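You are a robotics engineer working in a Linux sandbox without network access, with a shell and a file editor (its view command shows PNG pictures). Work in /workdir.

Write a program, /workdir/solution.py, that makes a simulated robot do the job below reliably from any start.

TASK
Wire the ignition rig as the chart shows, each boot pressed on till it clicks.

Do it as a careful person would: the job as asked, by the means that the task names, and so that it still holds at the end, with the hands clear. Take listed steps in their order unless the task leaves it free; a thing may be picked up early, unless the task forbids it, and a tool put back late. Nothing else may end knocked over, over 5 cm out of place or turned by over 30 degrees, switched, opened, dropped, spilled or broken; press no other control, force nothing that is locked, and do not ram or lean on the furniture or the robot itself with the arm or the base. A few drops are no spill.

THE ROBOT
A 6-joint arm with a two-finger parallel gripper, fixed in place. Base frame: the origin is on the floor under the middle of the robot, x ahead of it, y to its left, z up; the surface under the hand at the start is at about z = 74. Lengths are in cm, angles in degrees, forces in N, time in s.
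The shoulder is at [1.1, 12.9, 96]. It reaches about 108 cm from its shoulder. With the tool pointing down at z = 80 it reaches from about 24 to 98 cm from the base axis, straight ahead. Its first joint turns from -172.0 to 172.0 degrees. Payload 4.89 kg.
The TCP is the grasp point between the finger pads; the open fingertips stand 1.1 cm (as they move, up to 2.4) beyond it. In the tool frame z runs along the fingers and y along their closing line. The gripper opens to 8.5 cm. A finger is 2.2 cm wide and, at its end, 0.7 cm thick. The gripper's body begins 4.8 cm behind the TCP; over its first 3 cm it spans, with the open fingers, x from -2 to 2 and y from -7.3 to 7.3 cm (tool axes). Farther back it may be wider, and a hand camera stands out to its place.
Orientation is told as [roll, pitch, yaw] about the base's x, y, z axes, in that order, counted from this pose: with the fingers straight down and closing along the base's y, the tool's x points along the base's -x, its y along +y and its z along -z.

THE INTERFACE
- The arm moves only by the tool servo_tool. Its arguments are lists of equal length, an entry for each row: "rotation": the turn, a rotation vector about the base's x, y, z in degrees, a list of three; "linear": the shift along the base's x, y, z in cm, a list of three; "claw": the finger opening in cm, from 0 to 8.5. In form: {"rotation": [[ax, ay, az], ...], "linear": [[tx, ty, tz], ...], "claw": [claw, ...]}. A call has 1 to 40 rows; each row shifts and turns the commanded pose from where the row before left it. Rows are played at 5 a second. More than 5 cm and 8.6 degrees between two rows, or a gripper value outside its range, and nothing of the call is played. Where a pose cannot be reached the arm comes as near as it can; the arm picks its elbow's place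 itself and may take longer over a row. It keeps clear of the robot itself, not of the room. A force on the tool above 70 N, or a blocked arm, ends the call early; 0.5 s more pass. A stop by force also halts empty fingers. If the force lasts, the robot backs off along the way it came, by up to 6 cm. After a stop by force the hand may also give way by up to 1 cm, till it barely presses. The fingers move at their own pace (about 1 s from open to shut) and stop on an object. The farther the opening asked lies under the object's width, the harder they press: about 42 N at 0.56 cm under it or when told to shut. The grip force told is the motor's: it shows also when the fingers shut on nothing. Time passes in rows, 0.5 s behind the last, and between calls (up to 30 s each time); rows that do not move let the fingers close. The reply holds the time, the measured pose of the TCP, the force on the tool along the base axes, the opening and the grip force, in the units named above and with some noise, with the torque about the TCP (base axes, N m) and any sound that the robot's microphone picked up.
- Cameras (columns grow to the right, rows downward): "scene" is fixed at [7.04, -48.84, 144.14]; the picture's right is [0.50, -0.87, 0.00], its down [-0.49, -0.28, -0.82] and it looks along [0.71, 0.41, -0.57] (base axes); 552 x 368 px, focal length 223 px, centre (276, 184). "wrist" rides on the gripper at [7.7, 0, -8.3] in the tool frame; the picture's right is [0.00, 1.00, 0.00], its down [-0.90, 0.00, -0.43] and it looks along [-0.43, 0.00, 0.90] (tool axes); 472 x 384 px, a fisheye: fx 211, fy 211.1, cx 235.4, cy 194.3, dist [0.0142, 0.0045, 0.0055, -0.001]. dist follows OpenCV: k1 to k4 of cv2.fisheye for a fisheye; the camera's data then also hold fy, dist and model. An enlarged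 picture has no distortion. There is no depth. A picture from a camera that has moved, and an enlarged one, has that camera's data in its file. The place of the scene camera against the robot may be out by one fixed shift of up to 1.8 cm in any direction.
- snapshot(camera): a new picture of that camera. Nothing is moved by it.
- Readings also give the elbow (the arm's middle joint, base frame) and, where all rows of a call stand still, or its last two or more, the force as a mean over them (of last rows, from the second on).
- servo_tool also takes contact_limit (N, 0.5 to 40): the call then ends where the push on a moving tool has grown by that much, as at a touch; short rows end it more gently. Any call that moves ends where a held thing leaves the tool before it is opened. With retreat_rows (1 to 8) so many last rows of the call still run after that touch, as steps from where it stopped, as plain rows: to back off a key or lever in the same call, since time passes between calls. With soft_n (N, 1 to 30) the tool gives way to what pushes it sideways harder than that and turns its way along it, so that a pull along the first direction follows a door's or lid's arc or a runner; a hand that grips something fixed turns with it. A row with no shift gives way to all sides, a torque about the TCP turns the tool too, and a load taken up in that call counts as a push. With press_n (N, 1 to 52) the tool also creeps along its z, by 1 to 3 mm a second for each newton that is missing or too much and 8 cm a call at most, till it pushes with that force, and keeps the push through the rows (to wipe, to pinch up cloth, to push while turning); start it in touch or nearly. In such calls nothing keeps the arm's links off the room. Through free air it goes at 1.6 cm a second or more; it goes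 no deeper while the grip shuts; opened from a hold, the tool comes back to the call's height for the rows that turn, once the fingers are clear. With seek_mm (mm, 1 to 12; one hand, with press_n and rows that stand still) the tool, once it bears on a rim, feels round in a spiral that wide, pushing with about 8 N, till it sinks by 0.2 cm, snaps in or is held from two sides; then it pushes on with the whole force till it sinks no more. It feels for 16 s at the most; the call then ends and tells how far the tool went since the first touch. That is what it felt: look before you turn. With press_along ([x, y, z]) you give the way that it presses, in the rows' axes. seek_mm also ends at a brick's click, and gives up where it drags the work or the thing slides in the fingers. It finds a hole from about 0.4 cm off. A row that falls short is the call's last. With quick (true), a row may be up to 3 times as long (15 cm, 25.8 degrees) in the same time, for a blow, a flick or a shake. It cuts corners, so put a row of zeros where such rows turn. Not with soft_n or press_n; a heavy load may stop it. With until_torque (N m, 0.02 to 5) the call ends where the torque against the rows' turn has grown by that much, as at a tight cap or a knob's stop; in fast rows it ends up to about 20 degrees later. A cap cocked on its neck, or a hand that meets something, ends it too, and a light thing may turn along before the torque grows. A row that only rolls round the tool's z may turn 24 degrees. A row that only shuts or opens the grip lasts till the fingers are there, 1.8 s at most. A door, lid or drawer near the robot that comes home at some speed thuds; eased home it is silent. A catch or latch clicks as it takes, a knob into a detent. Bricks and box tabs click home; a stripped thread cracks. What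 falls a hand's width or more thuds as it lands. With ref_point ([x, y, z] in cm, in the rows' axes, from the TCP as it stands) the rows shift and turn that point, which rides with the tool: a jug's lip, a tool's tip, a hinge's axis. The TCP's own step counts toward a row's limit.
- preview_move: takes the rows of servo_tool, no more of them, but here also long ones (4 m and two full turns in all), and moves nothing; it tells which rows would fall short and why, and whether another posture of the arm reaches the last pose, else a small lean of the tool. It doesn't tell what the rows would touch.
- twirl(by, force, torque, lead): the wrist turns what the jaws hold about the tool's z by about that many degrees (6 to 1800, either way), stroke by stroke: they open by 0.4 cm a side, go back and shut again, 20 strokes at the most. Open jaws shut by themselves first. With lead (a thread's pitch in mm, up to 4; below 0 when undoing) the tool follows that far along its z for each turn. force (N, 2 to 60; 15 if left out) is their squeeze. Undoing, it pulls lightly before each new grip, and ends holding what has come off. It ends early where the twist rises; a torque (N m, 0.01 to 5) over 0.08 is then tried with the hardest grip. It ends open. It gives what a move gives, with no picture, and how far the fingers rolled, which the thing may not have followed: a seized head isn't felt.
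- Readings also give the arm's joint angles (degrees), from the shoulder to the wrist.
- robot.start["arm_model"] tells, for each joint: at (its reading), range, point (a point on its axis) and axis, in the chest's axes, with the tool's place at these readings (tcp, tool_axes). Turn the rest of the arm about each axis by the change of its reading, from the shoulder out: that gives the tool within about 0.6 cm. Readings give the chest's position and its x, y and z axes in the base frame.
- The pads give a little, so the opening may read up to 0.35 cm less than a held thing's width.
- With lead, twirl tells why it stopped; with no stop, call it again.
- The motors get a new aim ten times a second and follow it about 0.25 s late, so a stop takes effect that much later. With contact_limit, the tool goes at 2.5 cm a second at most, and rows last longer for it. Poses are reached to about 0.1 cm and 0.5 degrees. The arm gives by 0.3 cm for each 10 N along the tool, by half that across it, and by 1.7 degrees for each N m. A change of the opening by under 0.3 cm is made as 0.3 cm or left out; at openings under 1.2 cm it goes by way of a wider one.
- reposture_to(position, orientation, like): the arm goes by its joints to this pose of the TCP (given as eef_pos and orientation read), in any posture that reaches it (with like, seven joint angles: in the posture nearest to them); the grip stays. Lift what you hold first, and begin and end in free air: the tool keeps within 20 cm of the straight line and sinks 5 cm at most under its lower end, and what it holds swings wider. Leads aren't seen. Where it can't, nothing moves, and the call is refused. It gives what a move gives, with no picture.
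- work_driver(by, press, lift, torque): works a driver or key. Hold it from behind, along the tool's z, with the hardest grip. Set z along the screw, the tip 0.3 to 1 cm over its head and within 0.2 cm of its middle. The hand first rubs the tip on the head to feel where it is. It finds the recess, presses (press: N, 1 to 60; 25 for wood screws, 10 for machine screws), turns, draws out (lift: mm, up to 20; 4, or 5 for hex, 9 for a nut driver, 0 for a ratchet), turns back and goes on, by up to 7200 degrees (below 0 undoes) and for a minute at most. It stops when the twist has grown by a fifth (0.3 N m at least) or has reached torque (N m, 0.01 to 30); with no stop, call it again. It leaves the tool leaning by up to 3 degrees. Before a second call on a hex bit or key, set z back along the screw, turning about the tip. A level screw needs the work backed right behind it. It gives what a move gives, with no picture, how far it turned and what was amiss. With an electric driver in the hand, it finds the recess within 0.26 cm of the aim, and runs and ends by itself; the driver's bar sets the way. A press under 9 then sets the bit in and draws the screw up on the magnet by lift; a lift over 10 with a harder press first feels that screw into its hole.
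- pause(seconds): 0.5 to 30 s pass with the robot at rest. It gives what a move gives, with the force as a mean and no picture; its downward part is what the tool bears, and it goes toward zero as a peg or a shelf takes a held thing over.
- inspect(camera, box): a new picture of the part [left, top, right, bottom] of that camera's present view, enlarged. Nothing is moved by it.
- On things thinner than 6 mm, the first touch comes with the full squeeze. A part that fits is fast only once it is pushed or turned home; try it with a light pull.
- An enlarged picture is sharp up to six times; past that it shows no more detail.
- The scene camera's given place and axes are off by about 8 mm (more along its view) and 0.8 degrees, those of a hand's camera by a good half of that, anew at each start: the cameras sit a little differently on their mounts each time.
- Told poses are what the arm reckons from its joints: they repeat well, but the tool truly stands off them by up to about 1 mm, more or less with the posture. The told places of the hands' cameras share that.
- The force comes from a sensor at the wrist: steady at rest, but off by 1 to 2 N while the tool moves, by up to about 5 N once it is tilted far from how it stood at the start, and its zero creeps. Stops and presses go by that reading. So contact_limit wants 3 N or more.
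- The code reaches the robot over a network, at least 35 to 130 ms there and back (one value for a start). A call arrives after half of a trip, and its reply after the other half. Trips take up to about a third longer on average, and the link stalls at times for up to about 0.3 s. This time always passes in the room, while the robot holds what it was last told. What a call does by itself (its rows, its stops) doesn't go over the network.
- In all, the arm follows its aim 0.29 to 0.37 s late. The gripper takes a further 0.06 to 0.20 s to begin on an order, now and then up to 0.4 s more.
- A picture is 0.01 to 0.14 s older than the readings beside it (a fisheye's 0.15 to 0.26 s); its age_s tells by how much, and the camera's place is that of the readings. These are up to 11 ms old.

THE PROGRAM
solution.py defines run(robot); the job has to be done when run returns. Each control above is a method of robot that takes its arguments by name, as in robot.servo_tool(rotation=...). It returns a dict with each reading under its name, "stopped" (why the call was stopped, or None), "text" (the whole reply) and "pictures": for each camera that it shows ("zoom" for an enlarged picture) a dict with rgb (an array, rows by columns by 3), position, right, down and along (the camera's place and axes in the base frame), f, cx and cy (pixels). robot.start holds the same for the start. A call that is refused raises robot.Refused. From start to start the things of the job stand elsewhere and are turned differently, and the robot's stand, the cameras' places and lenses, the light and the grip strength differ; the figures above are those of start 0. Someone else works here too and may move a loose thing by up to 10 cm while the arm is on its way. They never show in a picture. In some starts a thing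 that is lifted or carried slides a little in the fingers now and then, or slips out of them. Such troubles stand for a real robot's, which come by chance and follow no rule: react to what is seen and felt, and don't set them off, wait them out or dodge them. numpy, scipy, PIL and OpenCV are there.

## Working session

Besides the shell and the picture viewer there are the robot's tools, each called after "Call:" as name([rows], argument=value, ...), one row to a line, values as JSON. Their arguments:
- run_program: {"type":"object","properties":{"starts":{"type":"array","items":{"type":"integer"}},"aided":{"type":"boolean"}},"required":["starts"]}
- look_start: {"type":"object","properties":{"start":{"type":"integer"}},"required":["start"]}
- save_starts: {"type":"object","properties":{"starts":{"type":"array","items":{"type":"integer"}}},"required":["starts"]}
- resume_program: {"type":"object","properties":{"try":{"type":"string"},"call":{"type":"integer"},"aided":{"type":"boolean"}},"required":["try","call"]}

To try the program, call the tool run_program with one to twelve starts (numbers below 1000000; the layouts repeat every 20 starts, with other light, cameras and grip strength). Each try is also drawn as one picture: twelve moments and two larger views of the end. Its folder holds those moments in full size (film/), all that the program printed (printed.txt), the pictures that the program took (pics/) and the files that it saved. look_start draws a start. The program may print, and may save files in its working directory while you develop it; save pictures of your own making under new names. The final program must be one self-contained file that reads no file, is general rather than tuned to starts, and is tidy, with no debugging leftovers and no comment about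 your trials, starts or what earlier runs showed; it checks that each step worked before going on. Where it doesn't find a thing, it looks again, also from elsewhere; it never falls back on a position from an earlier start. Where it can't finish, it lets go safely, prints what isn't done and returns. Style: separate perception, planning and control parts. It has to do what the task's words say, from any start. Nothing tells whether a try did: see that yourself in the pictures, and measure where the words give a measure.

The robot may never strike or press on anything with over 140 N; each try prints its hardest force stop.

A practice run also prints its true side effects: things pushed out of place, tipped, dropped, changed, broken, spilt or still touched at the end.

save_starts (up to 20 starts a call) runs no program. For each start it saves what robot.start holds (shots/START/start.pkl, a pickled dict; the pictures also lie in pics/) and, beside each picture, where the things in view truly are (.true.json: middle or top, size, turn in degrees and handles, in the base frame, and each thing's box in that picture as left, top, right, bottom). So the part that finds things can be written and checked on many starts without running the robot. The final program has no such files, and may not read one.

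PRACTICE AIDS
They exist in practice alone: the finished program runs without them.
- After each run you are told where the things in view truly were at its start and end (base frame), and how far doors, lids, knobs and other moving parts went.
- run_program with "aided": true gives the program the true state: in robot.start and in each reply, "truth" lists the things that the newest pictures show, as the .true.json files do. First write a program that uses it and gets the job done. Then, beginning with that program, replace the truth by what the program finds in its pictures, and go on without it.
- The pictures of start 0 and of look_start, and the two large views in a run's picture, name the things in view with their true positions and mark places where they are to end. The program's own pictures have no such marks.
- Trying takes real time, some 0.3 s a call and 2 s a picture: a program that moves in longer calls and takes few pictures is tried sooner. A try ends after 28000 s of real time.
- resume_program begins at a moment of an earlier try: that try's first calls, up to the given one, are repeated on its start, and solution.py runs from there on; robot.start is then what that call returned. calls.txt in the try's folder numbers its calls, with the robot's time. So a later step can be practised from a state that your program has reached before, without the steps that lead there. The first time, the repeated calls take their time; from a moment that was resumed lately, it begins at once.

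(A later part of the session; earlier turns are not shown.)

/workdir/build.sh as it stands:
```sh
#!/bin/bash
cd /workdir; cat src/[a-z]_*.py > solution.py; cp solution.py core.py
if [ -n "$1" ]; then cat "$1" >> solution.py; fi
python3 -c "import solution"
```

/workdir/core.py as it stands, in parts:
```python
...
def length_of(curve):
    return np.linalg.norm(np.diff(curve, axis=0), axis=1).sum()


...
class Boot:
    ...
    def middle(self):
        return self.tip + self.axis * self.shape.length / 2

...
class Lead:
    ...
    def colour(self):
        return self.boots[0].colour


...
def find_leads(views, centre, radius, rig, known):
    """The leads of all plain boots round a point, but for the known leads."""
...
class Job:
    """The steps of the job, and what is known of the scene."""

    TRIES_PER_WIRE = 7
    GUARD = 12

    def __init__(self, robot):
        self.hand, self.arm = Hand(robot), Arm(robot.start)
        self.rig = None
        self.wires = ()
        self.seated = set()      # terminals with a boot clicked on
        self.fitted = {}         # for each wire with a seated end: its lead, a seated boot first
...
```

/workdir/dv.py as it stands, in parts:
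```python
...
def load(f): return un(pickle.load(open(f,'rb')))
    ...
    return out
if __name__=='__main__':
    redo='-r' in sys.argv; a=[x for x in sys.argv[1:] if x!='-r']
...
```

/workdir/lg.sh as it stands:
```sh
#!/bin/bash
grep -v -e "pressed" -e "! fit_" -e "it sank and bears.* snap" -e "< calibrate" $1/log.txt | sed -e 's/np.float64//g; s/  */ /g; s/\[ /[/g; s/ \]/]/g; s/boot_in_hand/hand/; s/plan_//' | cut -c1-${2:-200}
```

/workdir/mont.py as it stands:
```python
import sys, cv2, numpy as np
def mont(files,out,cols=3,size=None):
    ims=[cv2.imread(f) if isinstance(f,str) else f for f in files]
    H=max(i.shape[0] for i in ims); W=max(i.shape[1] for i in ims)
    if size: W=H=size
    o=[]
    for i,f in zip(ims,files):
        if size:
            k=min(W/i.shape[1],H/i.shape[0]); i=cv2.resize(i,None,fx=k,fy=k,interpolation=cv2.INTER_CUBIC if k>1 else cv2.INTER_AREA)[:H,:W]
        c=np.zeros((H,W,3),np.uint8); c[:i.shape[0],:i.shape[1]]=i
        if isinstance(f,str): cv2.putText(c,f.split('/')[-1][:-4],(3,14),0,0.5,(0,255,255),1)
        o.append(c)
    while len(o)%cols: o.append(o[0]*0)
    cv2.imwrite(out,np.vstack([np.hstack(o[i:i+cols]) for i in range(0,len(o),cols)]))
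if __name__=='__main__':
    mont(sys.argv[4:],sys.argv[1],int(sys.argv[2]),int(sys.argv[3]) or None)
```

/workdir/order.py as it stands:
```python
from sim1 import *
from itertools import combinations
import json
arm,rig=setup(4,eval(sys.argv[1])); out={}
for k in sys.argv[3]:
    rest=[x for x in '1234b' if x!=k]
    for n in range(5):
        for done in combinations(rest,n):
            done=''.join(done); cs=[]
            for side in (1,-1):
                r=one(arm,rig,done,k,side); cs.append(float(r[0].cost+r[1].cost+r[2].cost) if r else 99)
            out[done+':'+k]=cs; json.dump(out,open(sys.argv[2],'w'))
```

Call:
resume_program(try="021_start4", call=369, aided=true)

```text
start 4: the program ran to its end; ended at 1346 s after 182 calls; force stops 0; side effects: none; picture: runs/025_start4/film.png
truly, at the start (base frame, cm): blue coil lead middle [60.3, 12.9, 74.4]; short tower boot middle [59.8, 3.8, 74.9], turned -69.0 degrees; short tower boot middle [64.1, 4.6, 74.9], turned -98.0 degrees; red plug lead middle [80.4, 17.9, 74.4]; short tower boot middle [74.3, 10.8, 74.9], turned -112.0 degrees; long plug boot middle [78.4, 9.2, 74.8], turned -118.0 degrees; red plug lead middle [97.0, 15.3, 74.4]; short tower boot middle [90.3, 8.8, 74.9], turned -117.0 degrees; long plug boot middle [94.3, 6.8, 74.8], turned -123.0 degrees; red plug lead middle [60.3, -45.4, 74.4]; short tower boot middle [56.7, -36.9, 74.9], turned -76.0 degrees; long plug boot middle [61.1, -36.6, 74.8], turned -29.0 degrees; red plug lead middle [90.2, -48.3, 74.4]; short tower boot middle [87.9, -39.3, 74.9], turned -84.0 degrees; long plug boot middle [92.3, -39.7, 74.8], turned -38.0 degrees
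truly, at the end (base frame, cm): blue coil lead middle [72.0, -12.0, 92.5]; short tower boot middle [71.7, -18.5, 83.8], turned -16.0 degrees; short tower boot middle [71.0, -4.5, 85.2], turned -135.0 degrees; red plug lead middle [76.6, -12.2, 90.8]; short tower boot middle [69.4, -16.1, 82.6], turned -34.0 degrees; long plug boot middle [83.7, -11.2, 83.3], turned -92.0 degrees; red plug lead middle [78.6, -19.7, 91.7]; short tower boot middle [74.1, -20.9, 82.6], turned -71.0 degrees; long plug boot middle [83.7, -18.8, 83.4], turned -76.0 degrees; red plug lead middle [77.5, -9.6, 90.8]; short tower boot middle [74.1, -16.1, 82.6], turned 10.0 degrees; long plug boot middle [83.6, -3.6, 83.3], turned -61.0 degrees; red plug lead middle [76.4, -23.5, 90.8]; short tower boot middle [69.4, -20.8, 82.6], turned -40.0 degrees; long plug boot middle [83.6, -26.4, 83.3], turned 15.0 degrees
[]
calls 182 cpu 228
```

```bash
cd /workdir && ./lg.sh runs/025_start4 170 | grep -v "< hand"; python3 -c "
import json;d=json.load(open('ord_far.json'));print(len(d))"; pgrep -f order.py
```

```text
[13] inspect seated 7 ['2:30/21', '2:30/22', '2:31/24', '2:30/23']
[13] > fit_second_end plug 3
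[22] < find_free_end {<rl [83.68 -18.75 83.2] [-0. -0. -1.] s1.00> <rs [80. -17.86 80.12] [0.23 -0.01 -0.97] s0.70> L30}
[22] < swing [grip 1.8 op3.2 sl37 P([83.2 -20. 84.5] h70) <rl [-0.24 0. 1.81] [0.6 -0. 0.8] s1.00>, [P([83.2 -20. 84.5] h70), P([83.9 -20. 84.5] h100)]]
[22] > take grip 1.8 op3.2 sl37 P([83.2 -20. 84.5] h70) <rl [-0.24 0. 1.81] [0.6 -0. 0.8] s1.00>
[45] < find_free_end {<rl [83.68 -18.75 83.2] [-0. -0. -1.] s1.00> <rs [79.69 -19.46 80.12] [0.15 0.09 -0.98] s0.74> L30}
[45] > take grip 1.4 op3.4 sl37 P([79.7 -20.8 81.4] h99) <rs [-0.18 -0. 1.88] [0.6 -0. 0.8] s0.74>
[55] < second_end way 0.8 top 13 to P([74.4 -22.1 87.5] h105)
[61] < press True
[77] inspect seated 8 ['2:30/21', '2:30/22', '2:31/24', '2:30/24']
[77] > fit_first_end plug 4
[92] < find_leads [{<rl [92.27 -39.68 74.75] [-0.04 1. -0.] s0.84> <rs [87.85 -39.28 74.83] [-0.02 1. -0.04] s0.78> L29}]
[92] > lay_elsewhere Scene dict
[92] > take grip 0.6 op3.4 sl88 P([87.8 -38.9 76.6] h-89) <rs [-0.4 0. 1.79] [1. 0. 0.04] s0.78>
[117] < find_leads [{<rl [69.16 -58.23 74.84] [0.99 0.17 -0.02] s0.99> <rs [66.94 -50.67 74.9] [0.88 0.47 -0.04] s0.97> L29}]
[117] > take grip 1.1 op3.2 sl36 P([67.9 -58.4 76.5] h-170) <rl [-0.52 0. 1.99] [0.59 0. 0.81] s0.99>
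[128] < first_end way 4.1 top 33 to P([82.1 -26.8 88.6] h15)
[136] < press True
[138] > fit_second_end plug 4
[149] < find_free_end {<rl [83.68 -26.35 83.2] [-0. -0. -1.] s1.00> <rs [85.05 -30.05 80.54] [0.05 0.18 -0.98] s0.86> L29}
[149] > take grip 0.9 op3.4 sl37 P([84.5 -31.5 81.7] h70) <rs [-0.18 0. 1.88] [0.6 -0. 0.8] s0.86>
[158] < second_end way 1.2 top 13 to P([68. -21.2 87.4] h15)
[166] < press True
[182] inspect seated 10 ['2:29/21', '2:30/22', '2:31/24', '2:30/24', '2:29/22']
60
5204
```

```bash
cd /workdir && pkill -f order.py; python3 -c "
import json,itertools;d=json.load(open('ord_far.json'))
def c(done,k):
    key=''.join(x for x in '1234b' if x in done)+':'+k
    return d.get(key,[6,6])
res=sorted((round(sum(sum(c(o[:n],k))/2 for n,k in enumerate(o)),1),''.join(o),[round(max(c(o[:n],k))) for n,k in enumerate(o)]) for o in itertools.permutations('1234b'))
print(res[:6]); print([r for r in res if r[1]=='12b34'])"; ./build.sh dev_log.py && sed -i 's/TRIES_PER_WIRE = 7/TRIES_PER_WIRE = 4/' solution.py
```

```text
[(26.2, '324b1', [4, 8, 6, 6, 6]), (26.2, '342b1', [4, 6, 8, 6, 6]), (26.5, '32b14', [4, 8, 6, 6, 6]), (26.5, '32b41', [4, 8, 6, 6, 6]), (27.4, '234b1', [3, 9, 6, 6, 6]), (27.7, '23b14', [3, 9, 6, 6, 6])]
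[(32.1, '12b34', [4, 9, 6, 10, 6])]
```

Call:
run_program(starts=[1,3,8,14], aided=true)

```text
start 1: the program ran to its end; ended at 1593 s after 632 calls; force stops 0; side effects: none; picture: runs/026_start1/film.png
truly, at the start (base frame, cm): blue coil lead middle [64.7, 23.9, 74.4]; short tower boot middle [58.7, 16.9, 74.9], turned -69.0 degrees; short tower boot middle [62.5, 15.1, 74.9], turned -122.0 degrees; red plug lead middle [76.9, 23.3, 74.8]; short tower boot middle [76.0, 14.2, 75.5], turned -87.0 degrees; long plug boot middle [73.7, 15.3, 74.9], turned -50.0 degrees; red plug lead middle [82.7, 26.5, 74.4]; short tower boot middle [76.1, 20.1, 74.9], turned 52.0 degrees; long plug boot middle [80.0, 18.1, 74.8], turned -116.0 degrees; red plug lead middle [63.1, -41.2, 74.4]; short tower boot middle [64.2, -32.0, 74.9], turned -106.0 degrees; long plug boot middle [68.2, -34.0, 74.8], turned -60.0 degrees; red plug lead middle [77.9, -37.1, 74.4]; short tower boot middle [73.9, -28.7, 74.9], turned -73.0 degrees; long plug boot middle [78.4, -28.2, 74.8], turned -27.0 degrees
truly, at the end (base frame, cm): blue coil lead middle [66.9, -2.0, 92.6]; short tower boot middle [66.7, -8.5, 83.8], turned -7.0 degrees; short tower boot middle [66.0, 5.5, 85.2], turned -119.0 degrees; red plug lead middle [76.9, 23.3, 74.8]; short tower boot middle [76.0, 14.2, 75.5], turned -87.0 degrees; long plug boot middle [73.7, 15.3, 74.9], turned -50.0 degrees; red plug lead middle [82.7, 26.5, 74.4]; short tower boot middle [76.1, 20.1, 74.9], turned 52.0 degrees; long plug boot middle [80.0, 18.1, 74.8], turned -116.0 degrees; red plug lead middle [72.9, 0.4, 90.7]; short tower boot middle [69.1, -6.1, 82.6], turned 9.0 degrees; long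 plug boot middle [78.7, 6.3, 83.3], turned 74.0 degrees; red plug lead middle [71.3, -3.6, 90.8]; short tower boot middle [64.4, -6.2, 82.6], turned -25.0 degrees; long plug boot middle [78.7, -1.3, 83.3], turned 89.0 degrees
Trying again: the boot has moved.
Trying again: the boot has moved.
Trying again: the boot has moved.
Trying again: the boot has moved.
Trying again: the boot has moved.
Trying again: the boot has moved.
Trying again: the boot has moved.
Trying again: the lead is not in the fingers.
Trying again: the boot has moved.
Trying again: the boot has moved.
Trying again: the boot has moved.
Not done: the red lead from the plug 3 to the rear right tower.
Not done: the red lead from the plug 4 to the front right tower.
calls 632 cpu 289

start 3: the program ran to its end; ended at 1741 s after 702 calls; force stops 0; side effects: none; picture: runs/026_start3/film.png
truly, at the start (base frame, cm): blue coil lead middle [44.1, 1.5, 74.4]; short tower boot middle [40.0, -6.6, 74.9], turned 172.0 degrees; short tower boot middle [44.3, -7.6, 74.9], turned -105.0 degrees; red plug lead middle [46.9, 8.3, 75.0]; short tower boot middle [52.8, 1.6, 75.0], turned 59.0 degrees; long plug boot middle [53.6, 3.4, 74.9], turned -24.0 degrees; red plug lead middle [72.1, 10.5, 74.4]; short tower boot middle [68.3, 2.0, 74.9], turned -95.0 degrees; long plug boot middle [72.7, 1.7, 74.8], turned -101.0 degrees; red plug lead middle [50.8, -49.5, 74.4]; short tower boot middle [43.7, -43.5, 74.9], turned -49.0 degrees; long plug boot middle [47.6, -41.2, 74.8], turned -3.0 degrees; red plug lead middle [70.4, -52.6, 74.4]; short tower boot middle [64.1, -45.9, 74.9], turned -55.0 degrees; long plug boot middle [68.1, -44.0, 74.8], turned -9.0 degrees
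truly, at the end (base frame, cm): blue coil lead middle [57.2, -17.0, 92.8]; short tower boot middle [56.0, -9.5, 85.2], turned 121.0 degrees; short tower boot middle [56.7, -23.5, 83.8], turned -179.0 degrees; red plug lead middle [61.9, -27.6, 91.0]; short tower boot middle [54.4, -25.8, 82.6], turned -150.0 degrees; long plug boot middle [68.8, -31.3, 83.3], turned -122.0 degrees; red plug lead middle [72.1, 10.5, 74.4]; short tower boot middle [68.3, 2.0, 74.9], turned -95.0 degrees; red plug lead middle [64.0, -15.1, 91.0]; short tower boot middle [59.1, -21.1, 82.6], turned 8.0 degrees; long plug boot middle [68.7, -8.6, 83.3], turned -106.0 degrees; red plug lead middle [61.5, -19.1, 90.8]; short tower boot middle [54.4, -21.1, 82.6], turned -37.0 degrees; long plug boot middle [68.7, -16.2, 83.3], turned 88.0 degrees
Trying again: the boot has moved.
Trying again: the lead is not in the fingers.
Trying again: the boot has moved.
Trying again: the boot has moved.
Trying again: the boot has moved.
Trying again: a red lead cannot be got at.
Not done: the red lead from the plug 3 to the rear right tower.
calls 702 cpu 249

start 8: the program ran to its end; ended at 1149 s after 475 calls; force stops 0; side effects: none; picture: runs/026_start8/film.png
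truly, at the start (base frame, cm): blue coil lead middle [65.7, 33.8, 74.8]; short tower boot middle [60.2, 26.4, 75.0], turned -30.0 degrees; short tower boot middle [66.1, 24.3, 75.0], turned -26.0 degrees; red plug lead middle [67.6, 32.6, 74.6]; short tower boot middle [71.2, 23.7, 74.9], turned -159.0 degrees; long plug boot middle [75.5, 28.1, 74.9], turned -90.0 degrees; red plug lead middle [83.7, 37.0, 74.4]; short tower boot middle [80.9, 28.1, 74.9], turned -88.0 degrees; long plug boot middle [85.4, 28.3, 74.8], turned -94.0 degrees; red plug lead middle [67.1, -33.7, 74.4]; short tower boot middle [64.0, -24.9, 74.9], turned -80.0 degrees; long plug boot middle [68.5, -24.9, 74.8], turned -33.0 degrees; red plug lead middle [79.4, -35.0, 74.4]; short tower boot middle [78.2, -25.8, 74.9], turned -91.0 degrees; long plug boot middle [82.6, -26.7, 74.8], turned -45.0 degrees
truly, at the end (base frame, cm): blue coil lead middle [71.8, 3.1, 92.6]; short tower boot middle [71.7, -3.5, 83.8], turned -11.0 degrees; short tower boot middle [71.0, 10.5, 85.2], turned -109.0 degrees; red plug lead middle [78.7, -4.7, 91.6]; short tower boot middle [74.1, -5.8, 82.6], turned -81.0 degrees; long plug boot middle [83.7, -3.9, 83.3], turned -90.0 degrees; red plug lead middle [76.6, -8.0, 91.1]; short tower boot middle [69.4, -5.8, 82.6], turned -132.0 degrees; long plug boot middle [83.7, -11.5, 83.3], turned -91.0 degrees; red plug lead middle [78.9, 5.2, 91.0]; short tower boot middle [74.1, -1.1, 82.6], turned 24.0 degrees; long plug boot middle [83.7, 11.4, 83.3], turned -59.0 degrees; red plug lead middle [76.5, 0.9, 90.8]; short tower boot middle [69.4, -1.1, 82.6], turned -25.0 degrees; long plug boot middle [83.7, 3.8, 83.3], turned 89.0 degrees
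calls 475 cpu 175

start 14: the program ran to its end; ended at 1482 s after 559 calls; force stops 0; side effects: none; picture: runs/026_start14/film.png
truly, at the start (base frame, cm): blue coil lead middle [51.2, 14.1, 74.4]; short tower boot middle [49.7, 5.1, 74.9], turned -76.0 degrees; short tower boot middle [54.0, 5.4, 74.9], turned -105.0 degrees; red plug lead middle [72.9, 17.2, 74.8]; short tower boot middle [65.3, 11.9, 74.9], turned -57.0 degrees; long plug boot middle [68.9, 9.3, 74.8], turned -36.0 degrees; red plug lead middle [76.4, 19.9, 74.6]; short tower boot middle [76.7, 10.5, 75.0], turned -76.0 degrees; long plug boot middle [80.1, 12.0, 74.8], turned -3.0 degrees; red plug lead middle [53.1, -49.3, 74.4]; short tower boot middle [50.7, -40.3, 74.9], turned -84.0 degrees; long plug boot middle [55.2, -40.7, 74.8], turned -38.0 degrees; red plug lead middle [84.4, -47.9, 74.4]; short tower boot middle [78.4, -40.8, 74.9], turned -58.0 degrees; long plug boot middle [82.6, -39.2, 74.8], turned -12.0 degrees
truly, at the end (base frame, cm): blue coil lead middle [61.9, -12.0, 92.6]; short tower boot middle [61.7, -18.5, 83.8], turned -9.0 degrees; short tower boot middle [61.0, -4.5, 85.2], turned -118.0 degrees; red plug lead middle [73.0, 17.3, 74.5]; short tower boot middle [65.4, 12.0, 75.0], turned 137.0 degrees; long plug boot middle [68.6, 9.7, 74.8], turned -98.0 degrees; red plug lead middle [66.4, -23.3, 91.1]; short tower boot middle [59.4, -20.8, 82.6], turned -105.0 degrees; long plug boot middle [73.7, -26.4, 83.3], turned -102.0 degrees; red plug lead middle [69.0, -10.1, 91.0]; short tower boot middle [64.1, -16.1, 82.6], turned 8.0 degrees; long plug boot middle [73.7, -3.6, 83.3], turned -106.0 degrees; red plug lead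 middle [66.5, -14.1, 90.8]; short tower boot middle [59.4, -16.1, 82.6], turned -25.0 degrees; long plug boot middle [73.7, -11.2, 83.3], turned 90.0 degrees
Trying again: the boot has moved.
Trying again: the boot has moved.
Trying again: the boot has moved.
Trying again: the boot has moved.
Trying again: the boot has moved.
Trying again: the boot has moved.
Not done: the red lead from the plug 3 to the rear right tower.
calls 559 cpu 333
```

```bash
cd /workdir; for s in 1 3 14; do echo "== $s"; ./lg.sh runs/026_start$s 250 | grep -e "find_leads" -e "! take" -e "lay_else" -e "! " -e "> take" | grep -B2 "! take" | grep -v -e "^--" -e "lay_else" | sed -e 's/take grip//; s/the boot has moved/MOVED/' | cut -c1-235 | head -22; done
```

```text
== 1
[231] < find_leads [{<rs [76.13 19.92 74.92] [-0.53 -0.85 -0.04] s0.87> L32}, {<bs [58.8 16.81 74.85] [-0.47 -0.88 -0.04] s0.87> <bs [62.55 15.02 74.87] [-0.47 -0.88 -0.04] s0.84> L31}, {<rl [73.73 15.19 74.93] [-0.12 -0.99 0.08] s0.76
[231] >  0.4 op3.4 sl36 P([61. 16.2 80.9] h65) <bs [-0.46 0. 2.07] [0.59 0. 0.81] s0.57>
[236] ! take MOVED
[260] < find_leads [{<rs [76.15 19.94 74.91] [-0.53 -0.85 -0.02] s0.84> <rl [72.18 17.87 78.23] [-0.5 -0.16 0.85] s0.58> L26}, {<rs [76.08 14.1 75.51] [-0.31 -0.94 0.14] s0.82> <rl [73.73 15.19 74.93] [-0.13 -0.99 0.06] s0.76> L30}, {<
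[260] >  0.8 op3.4 sl31 P([61.1 16.5 80.8] h62) <bs [-0.51 0. 1.99] [0.52 -0. 0.86] s0.61>
[265] ! take MOVED
[289] < find_leads [{<rs [76.09 14.11 75.46] [-0.31 -0.95 0.1] s0.91> <rl [73.76 15.18 74.88] [-0.12 -0.99 0.06] s0.80> L30}, {<rs [76.15 19.94 74.89] [-0.53 -0.85 -0.04] s0.84> <rl [73.53 13.72 78.11] [-0.11 -0.98 -0.17] s0.56> L28}, 
[289] >  1.2 op3.4 sl42 P([61.4 16.2 81.1] h60) <bs [-0.38 0. 2.14] [0.67 0. 0.74] s0.55>
[294] ! take MOVED
[404] >  0.7 op3.2 sl66 P([74.9 14.1 79.7] h78) <rl [-0.36 0. 1.65] [0.91 0. 0.41] s0.62>
[409] ! take MOVED
[433] < find_leads [{<rl [80.04 18. 74.75] [-0.54 -0.84 -0.01] s0.97> <rs [76.13 19.96 74.86] [-0.53 -0.85 -0.02] s0.90> L30}, {<rl [73.74 15.21 74.84] [-0.13 -0.99 0.06] s0.91> <rs [76.09 14.1 75.44] [-0.31 -0.94 0.14] s0.80> L30}, {<
[433] >  0.4 op3.2 sl36 P([75.1 15. 79.7] h79) <rl [-0.52 0. 1.99] [0.59 0. 0.81] s0.57>
[438] ! take MOVED
[462] >  1.2 op3.2 sl77 P([74.4 13.9 79.7] h76) <rl [-0.39 -0. 1.73] [0.97 -0. 0.22] s0.58>
[467] ! take MOVED
[491] < find_leads [{<rl [80.03 18. 74.75] [-0.54 -0.84 -0.01] s0.94> <rs [76.12 19.96 74.85] [-0.53 -0.85 -0.02] s0.89> L30}, {<rl [73.73 15.2 74.84] [-0.12 -0.99 0.06] s0.92> <rs [76.08 14.11 75.44] [-0.31 -0.94 0.13] s0.83> L30}, {<
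[491] >  5.3 op3.2 sl42 P([75.6 14.9 79.9] h80) <rl [-0.57 0. 2.18] [0.67 -0. 0.74] s0.58>
[496] ! take MOVED
[520] >  0.7 op3.2 sl151 P([74. 18.1 80.1] h77) <rl [-0.19 -0. 2.16] [0.48 -0. -0.88] s0.56>
[529] ! take the lead is not in the fingers
[554] < find_leads [{<rl [80.02 17.97 74.76] [-0.54 -0.84 -0.01] s0.96> <rs [76.11 19.95 74.87] [-0.53 -0.85 -0.01] s0.88> L29}, {<rl [73.73 15.19 74.85] [-0.13 -0.99 0.07] s0.91> <rs [76.07 14.09 75.45] [-0.31 -0.94 0.14] s0.82> L30},
== 3
[375] >  1.4 op3.4 sl123 P([36.6 -9. 78.] h-68) <rs [-0.33 0. 2.03] [0.84 -0. -0.55] s0.52>
[379] ! take MOVED
[402] >  0.3 op3.2 sl149 P([36.6 -11.5 82.1] h-37) <rl [-0.21 0. 2.16] [0.51 -0. -0.86] s0.55>
[408] ! take the lead is not in the fingers
[432] >  0.7 op3.2 sl132 P([37.1 -11.6 82.] h-25) <rl [-0.3 -0. 2.08] [0.74 -0. -0.67] s0.52>
[438] ! take MOVED
[463] >  1.0 op3.2 sl130 P([36.7 -12. 82.] h-55) <rl [-0.31 0. 2.07] [0.77 0. -0.64] s0.51>
[467] ! take MOVED
[490] >  1.1 op3.2 sl112 P([37.5 -12. 81.6] h-40) <rl [-0.37 0. 1.97] [0.93 -0. -0.38] s0.50>
[496] ! take MOVED
== 14
[312] < find_leads [{<rl [69.07 9.26 74.74] [-0.66 -0.75 -0.] s0.95> <rl [80.21 11.96 74.73] [0.18 -0.98 -0.04] s0.85> L32}, {<rs [65.38 11.79 74.83] [-0.67 -0.74 -0.04] s0.94> <rs [76.79 10.43 74.91] [0.24 -0.96 -0.12] s0.92> L27}, {<
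[312] >  0.4 op3.2 sl36 P([67.6 10.5 81.1] h48) <rl [-0.52 0. 1.99] [0.59 0. 0.81] s0.54>
[317] ! take MOVED
[341] < find_leads [{<rs [65.39 11.78 74.8] [-0.68 -0.74 -0.05] s0.94> <rl [69.08 9.25 74.72] [-0.66 -0.75 -0.] s0.93> L30}, {<rs [76.82 10.43 74.89] [0.24 -0.96 -0.12] s0.92> <rl [80.23 11.95 74.71] [0.19 -0.98 -0.04] s0.85> L30}, {<r
[341] >  1.3 op3.2 sl26 P([67.4 10.7 80.8] h47) <rl [-0.6 0. 1.8] [0.44 -0. 0.9] s0.59>
[348] ! take MOVED
[373] < find_leads [{<rl [69.07 9.24 74.77] [-0.66 -0.75 -0.] s0.94> <rl [80.21 11.95 74.78] [0.19 -0.98 -0.05] s0.87> L33}, {<rs [65.39 11.78 74.88] [-0.68 -0.74 -0.04] s0.94> <rs [76.79 10.43 74.95] [0.24 -0.96 -0.13] s0.92> L27}, {<
[373] >  1.8 op3.2 sl42 P([67.9 10.1 81.3] h48) <rl [-0.57 -0. 2.18] [0.67 -0. 0.74] s0.56>
[378] ! take MOVED
[402] < find_leads [{<rl [69.07 9.24 74.77] [-0.66 -0.75 0.] s0.94> <rl [80.21 11.95 74.77] [0.18 -0.98 -0.04] s0.89> L32}, {<rs [76.8 10.43 74.95] [0.24 -0.96 -0.12] s0.93> L32}, {<rs [65.38 11.78 74.87] [-0.68 -0.73 -0.04] s0.92> <rl
[402] >  3.4 op3.2 sl36 P([67.6 10.5 81.1] h47) <rl [-0.52 -0. 1.99] [0.59 -0. 0.81] s0.63>
[407] ! take MOVED
[431] < find_leads [{<rs [65.4 11.77 74.84] [-0.67 -0.74 -0.03] s0.98> <rl [69.08 9.24 74.74] [-0.66 -0.75 -0.01] s0.96> L30}, {<rs [76.82 10.42 74.91] [0.24 -0.96 -0.12] s0.91> <rl [80.23 11.94 74.72] [0.18 -0.98 -0.04] s0.85> L30}, {
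[431] >  1.8 op3.2 sl42 P([67.2 10.7 81.3] h47) <rl [-0.57 0. 2.18] [0.67 0. 0.74] s0.59>
[436] ! take MOVED
[460] < find_leads [{<rl [69.06 9.25 74.73] [-0.66 -0.75 -0.] s0.93> <rl [80.22 11.95 74.71] [0.18 -0.98 -0.04] s0.90> L33}, {<rs [65.38 11.78 74.82] [-0.67 -0.74 -0.04] s0.90> <rs [76.8 10.43 74.91] [0.24 -0.96 -0.11] s0.89> L27}, {<r
[460] >  2.8 op3.2 sl26 P([67.9 10.3 80.8] h48) <rl [-0.6 0. 1.8] [0.44 0. 0.9] s0.58>
[465] ! take MOVED
```

```bash
cd /workdir && cat > ev.py <<'EOF'
from dv import *
import os,time
def truth(f):
    tf=f.replace('find_leads','truth').replace('find_free_end','truth'); T=pickle.load(open(tf,'rb')); out=[]; n=-1
    for x in T:
        if 'lead' in x['name']: n+=1
        elif 'boot' in x['name']: out.append((n,x['name'][0],np.array(x['centre'])))
    return out
def judge(f,leads):
    T=truth(f); s=[]; bad=0
    for l in leads:
        ids=[]
        for b in l.boots:
            d,n,k=min(((np.linalg.norm(c-b.middle),n,k) for n,k,c in T),default=(9,0,0))
            ok=d<0.45 and k==b.shape.name[0]; ids.append(n if ok else -1); bad+=not ok
        mis=len(ids)==2 and min(ids)>=0 and ids[0]!=ids[1]; bad+=mis
        s.append('{'+' '.join(f'{b.colour[0]}{b.shape.name[0]}{int(b.support*100)}'+('' if i>=0 else f'!z{b.middle[2]-74:.0f}') for b,i in zip(l.boots,ids))+(' MIS' if mis else '')+f' L{length_of(l.cable):.0f}'+'}')
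    return bad,' '.join(s)
def work(f):
    d=load(f); t=time.time(); leads=find_leads(*d[:4],[l for l in d[4] if isinstance(l,Lead)]) if REDO else d[-1]
    near=sum(np.linalg.norm(c-d[1])<d[2] and c[2]<78 for n,k,c in truth(f))
    return f,*judge(f,leads),time.time()-t,near,sum(len(l.boots) for l in leads)
REDO='-r' in sys.argv
if __name__=='__main__':
    from multiprocessing import Pool
    fs=[x for x in sys.argv[1:] if x[0]!='-']; tot=0
    for f,bad,s,t,near,found in Pool(2).imap(work,fs):
        tot+=bad
        if bad or found<near or '-a' in sys.argv: print(f.split('start')[1].replace('/find_leads_',':')[:-4],f'{found}/{near}',s,f'{t:.0f}s' if REDO else '')
    print(len(fs),'bad',tot)
EOF
python3 ev.py runs/026*/find_leads*; python3 dv.py 3 500 runs/026_start1/find_leads_0231.pkl runs/026_start14/find_leads_0402.pkl runs/026_start3/find_leads_0402.pkl
```

```text
1:0231 7/4 {rs87 L32} {bs86 bs84 L31} {rl76 L32} {rs71 L32} {bs57!z5 bs86 L33} 
1:0260 10/6 {rs83 rl57!z4 L26} {rs81 rl75 L30} {bs79 bs77 L31} {bs61!z6 bs77 L33} {rl58!z4 rs53!z3 L30} 
1:0289 10/6 {rs90 rl80 L30} {rs83 rl55!z4 L28} {bs83 bs82 L31} {rs58!z4 rs55!z-1 L27} {bs55!z6 bs62!z1 L33} 
1:0318 6/6 {rs88 rl58!z4 L28} {rs86 rl81 L30} {bs86 bs79 L31} 
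1:0404 8/4 {rl97 rs86 L30} {rl90 rs84 L30} {rl61!z4 rs56!z4 L31} {rl53!z5 rs84 L30} 
1:0433 6/4 {rl97 rs90 L30} {rl90 rs80 L30} {rl57!z4 rl89 L31} 
1:0462 6/4 {rs94 rl90 L30} {rl89 rs79 L30} {rl58!z4 rl51!z4 L30} 
1:0491 6/4 {rl94 rs88 L30} {rl92 rs83 L30} {rl58!z4 rl50!z5 L31} 
1:0520 6/4 {rl94 rs92 L30} {rl91 rs83 L30} {rl55!z4 rs86 L29} 
1:0554 6/4 {rl95 rs87 L29} {rl90 rs81 L30} {rl60!z4 rs54!z4 L31} 
1:0583 6/4 {rl93 rs88 L30} {rl90 rs84 L30} {rl54!z4 rs53!z4 L31} 
1:0612 6/4 {rl97 rs92 L30} {rl94 rs81 L30} {rs61!z4 rs50!z4 L31} 
14:0232 2/3 {bs88 bs85 L31} 
14:0312 6/4 {rl95 rl85 MIS L32} {rs94 rs91 MIS L27} {rl53!z5 rs64!z1 L33} 
14:0341 6/4 {rs94 rl93 L30} {rs91 rl85 L30} {rl58!z5 rs66!z1 L33} 
14:0373 6/4 {rl94 rl87 MIS L33} {rs94 rs91 MIS L27} {rl55!z5 rl64!z1 L33} 
14:0402 7/4 {rl94 rl88 MIS L32} {rs93 L32} {rs91 rl94 L30} {rl62!z5 rs65!z1 L33} 
14:0431 6/4 {rs97 rl95 L30} {rs90 rl84 L30} {rl58!z5 rs66!z1 L32} 
14:0460 6/4 {rl93 rl90 MIS L33} {rs89 rs88 MIS L27} {rl58!z5 rl64!z1 L33} 
14:0489 6/4 {rs94 rl90 L30} {rl94 rs93 L30} {rl54!z5 rs63!z1 L33} 
3:0234 6/4 {rs85 rl60 L30} {bs78 bs77 L31} {rs56!z5 rs83 L31} 
3:0375 2/2 {rs79 rs52!z2 L30} 
3:0402 4/2 {rs80 rs62!z1 L29} {rl55!z6 rs52!z2 L28} 
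3:0432 4/2 {rs78 rs63!z1 L30} {rl51!z6 rs80 L30} 
3:0463 4/2 {rs78 rl61!z2 L30} {rl50!z6 rs77 L30} 
3:0490 4/2 {rs76 rl62 L29} {rl57!z2 rl50!z6 L27} 
8:0216 4/4 {rl92 rl82!z1 L30} {bs90 bs81 L30} 
48 bad 59
```

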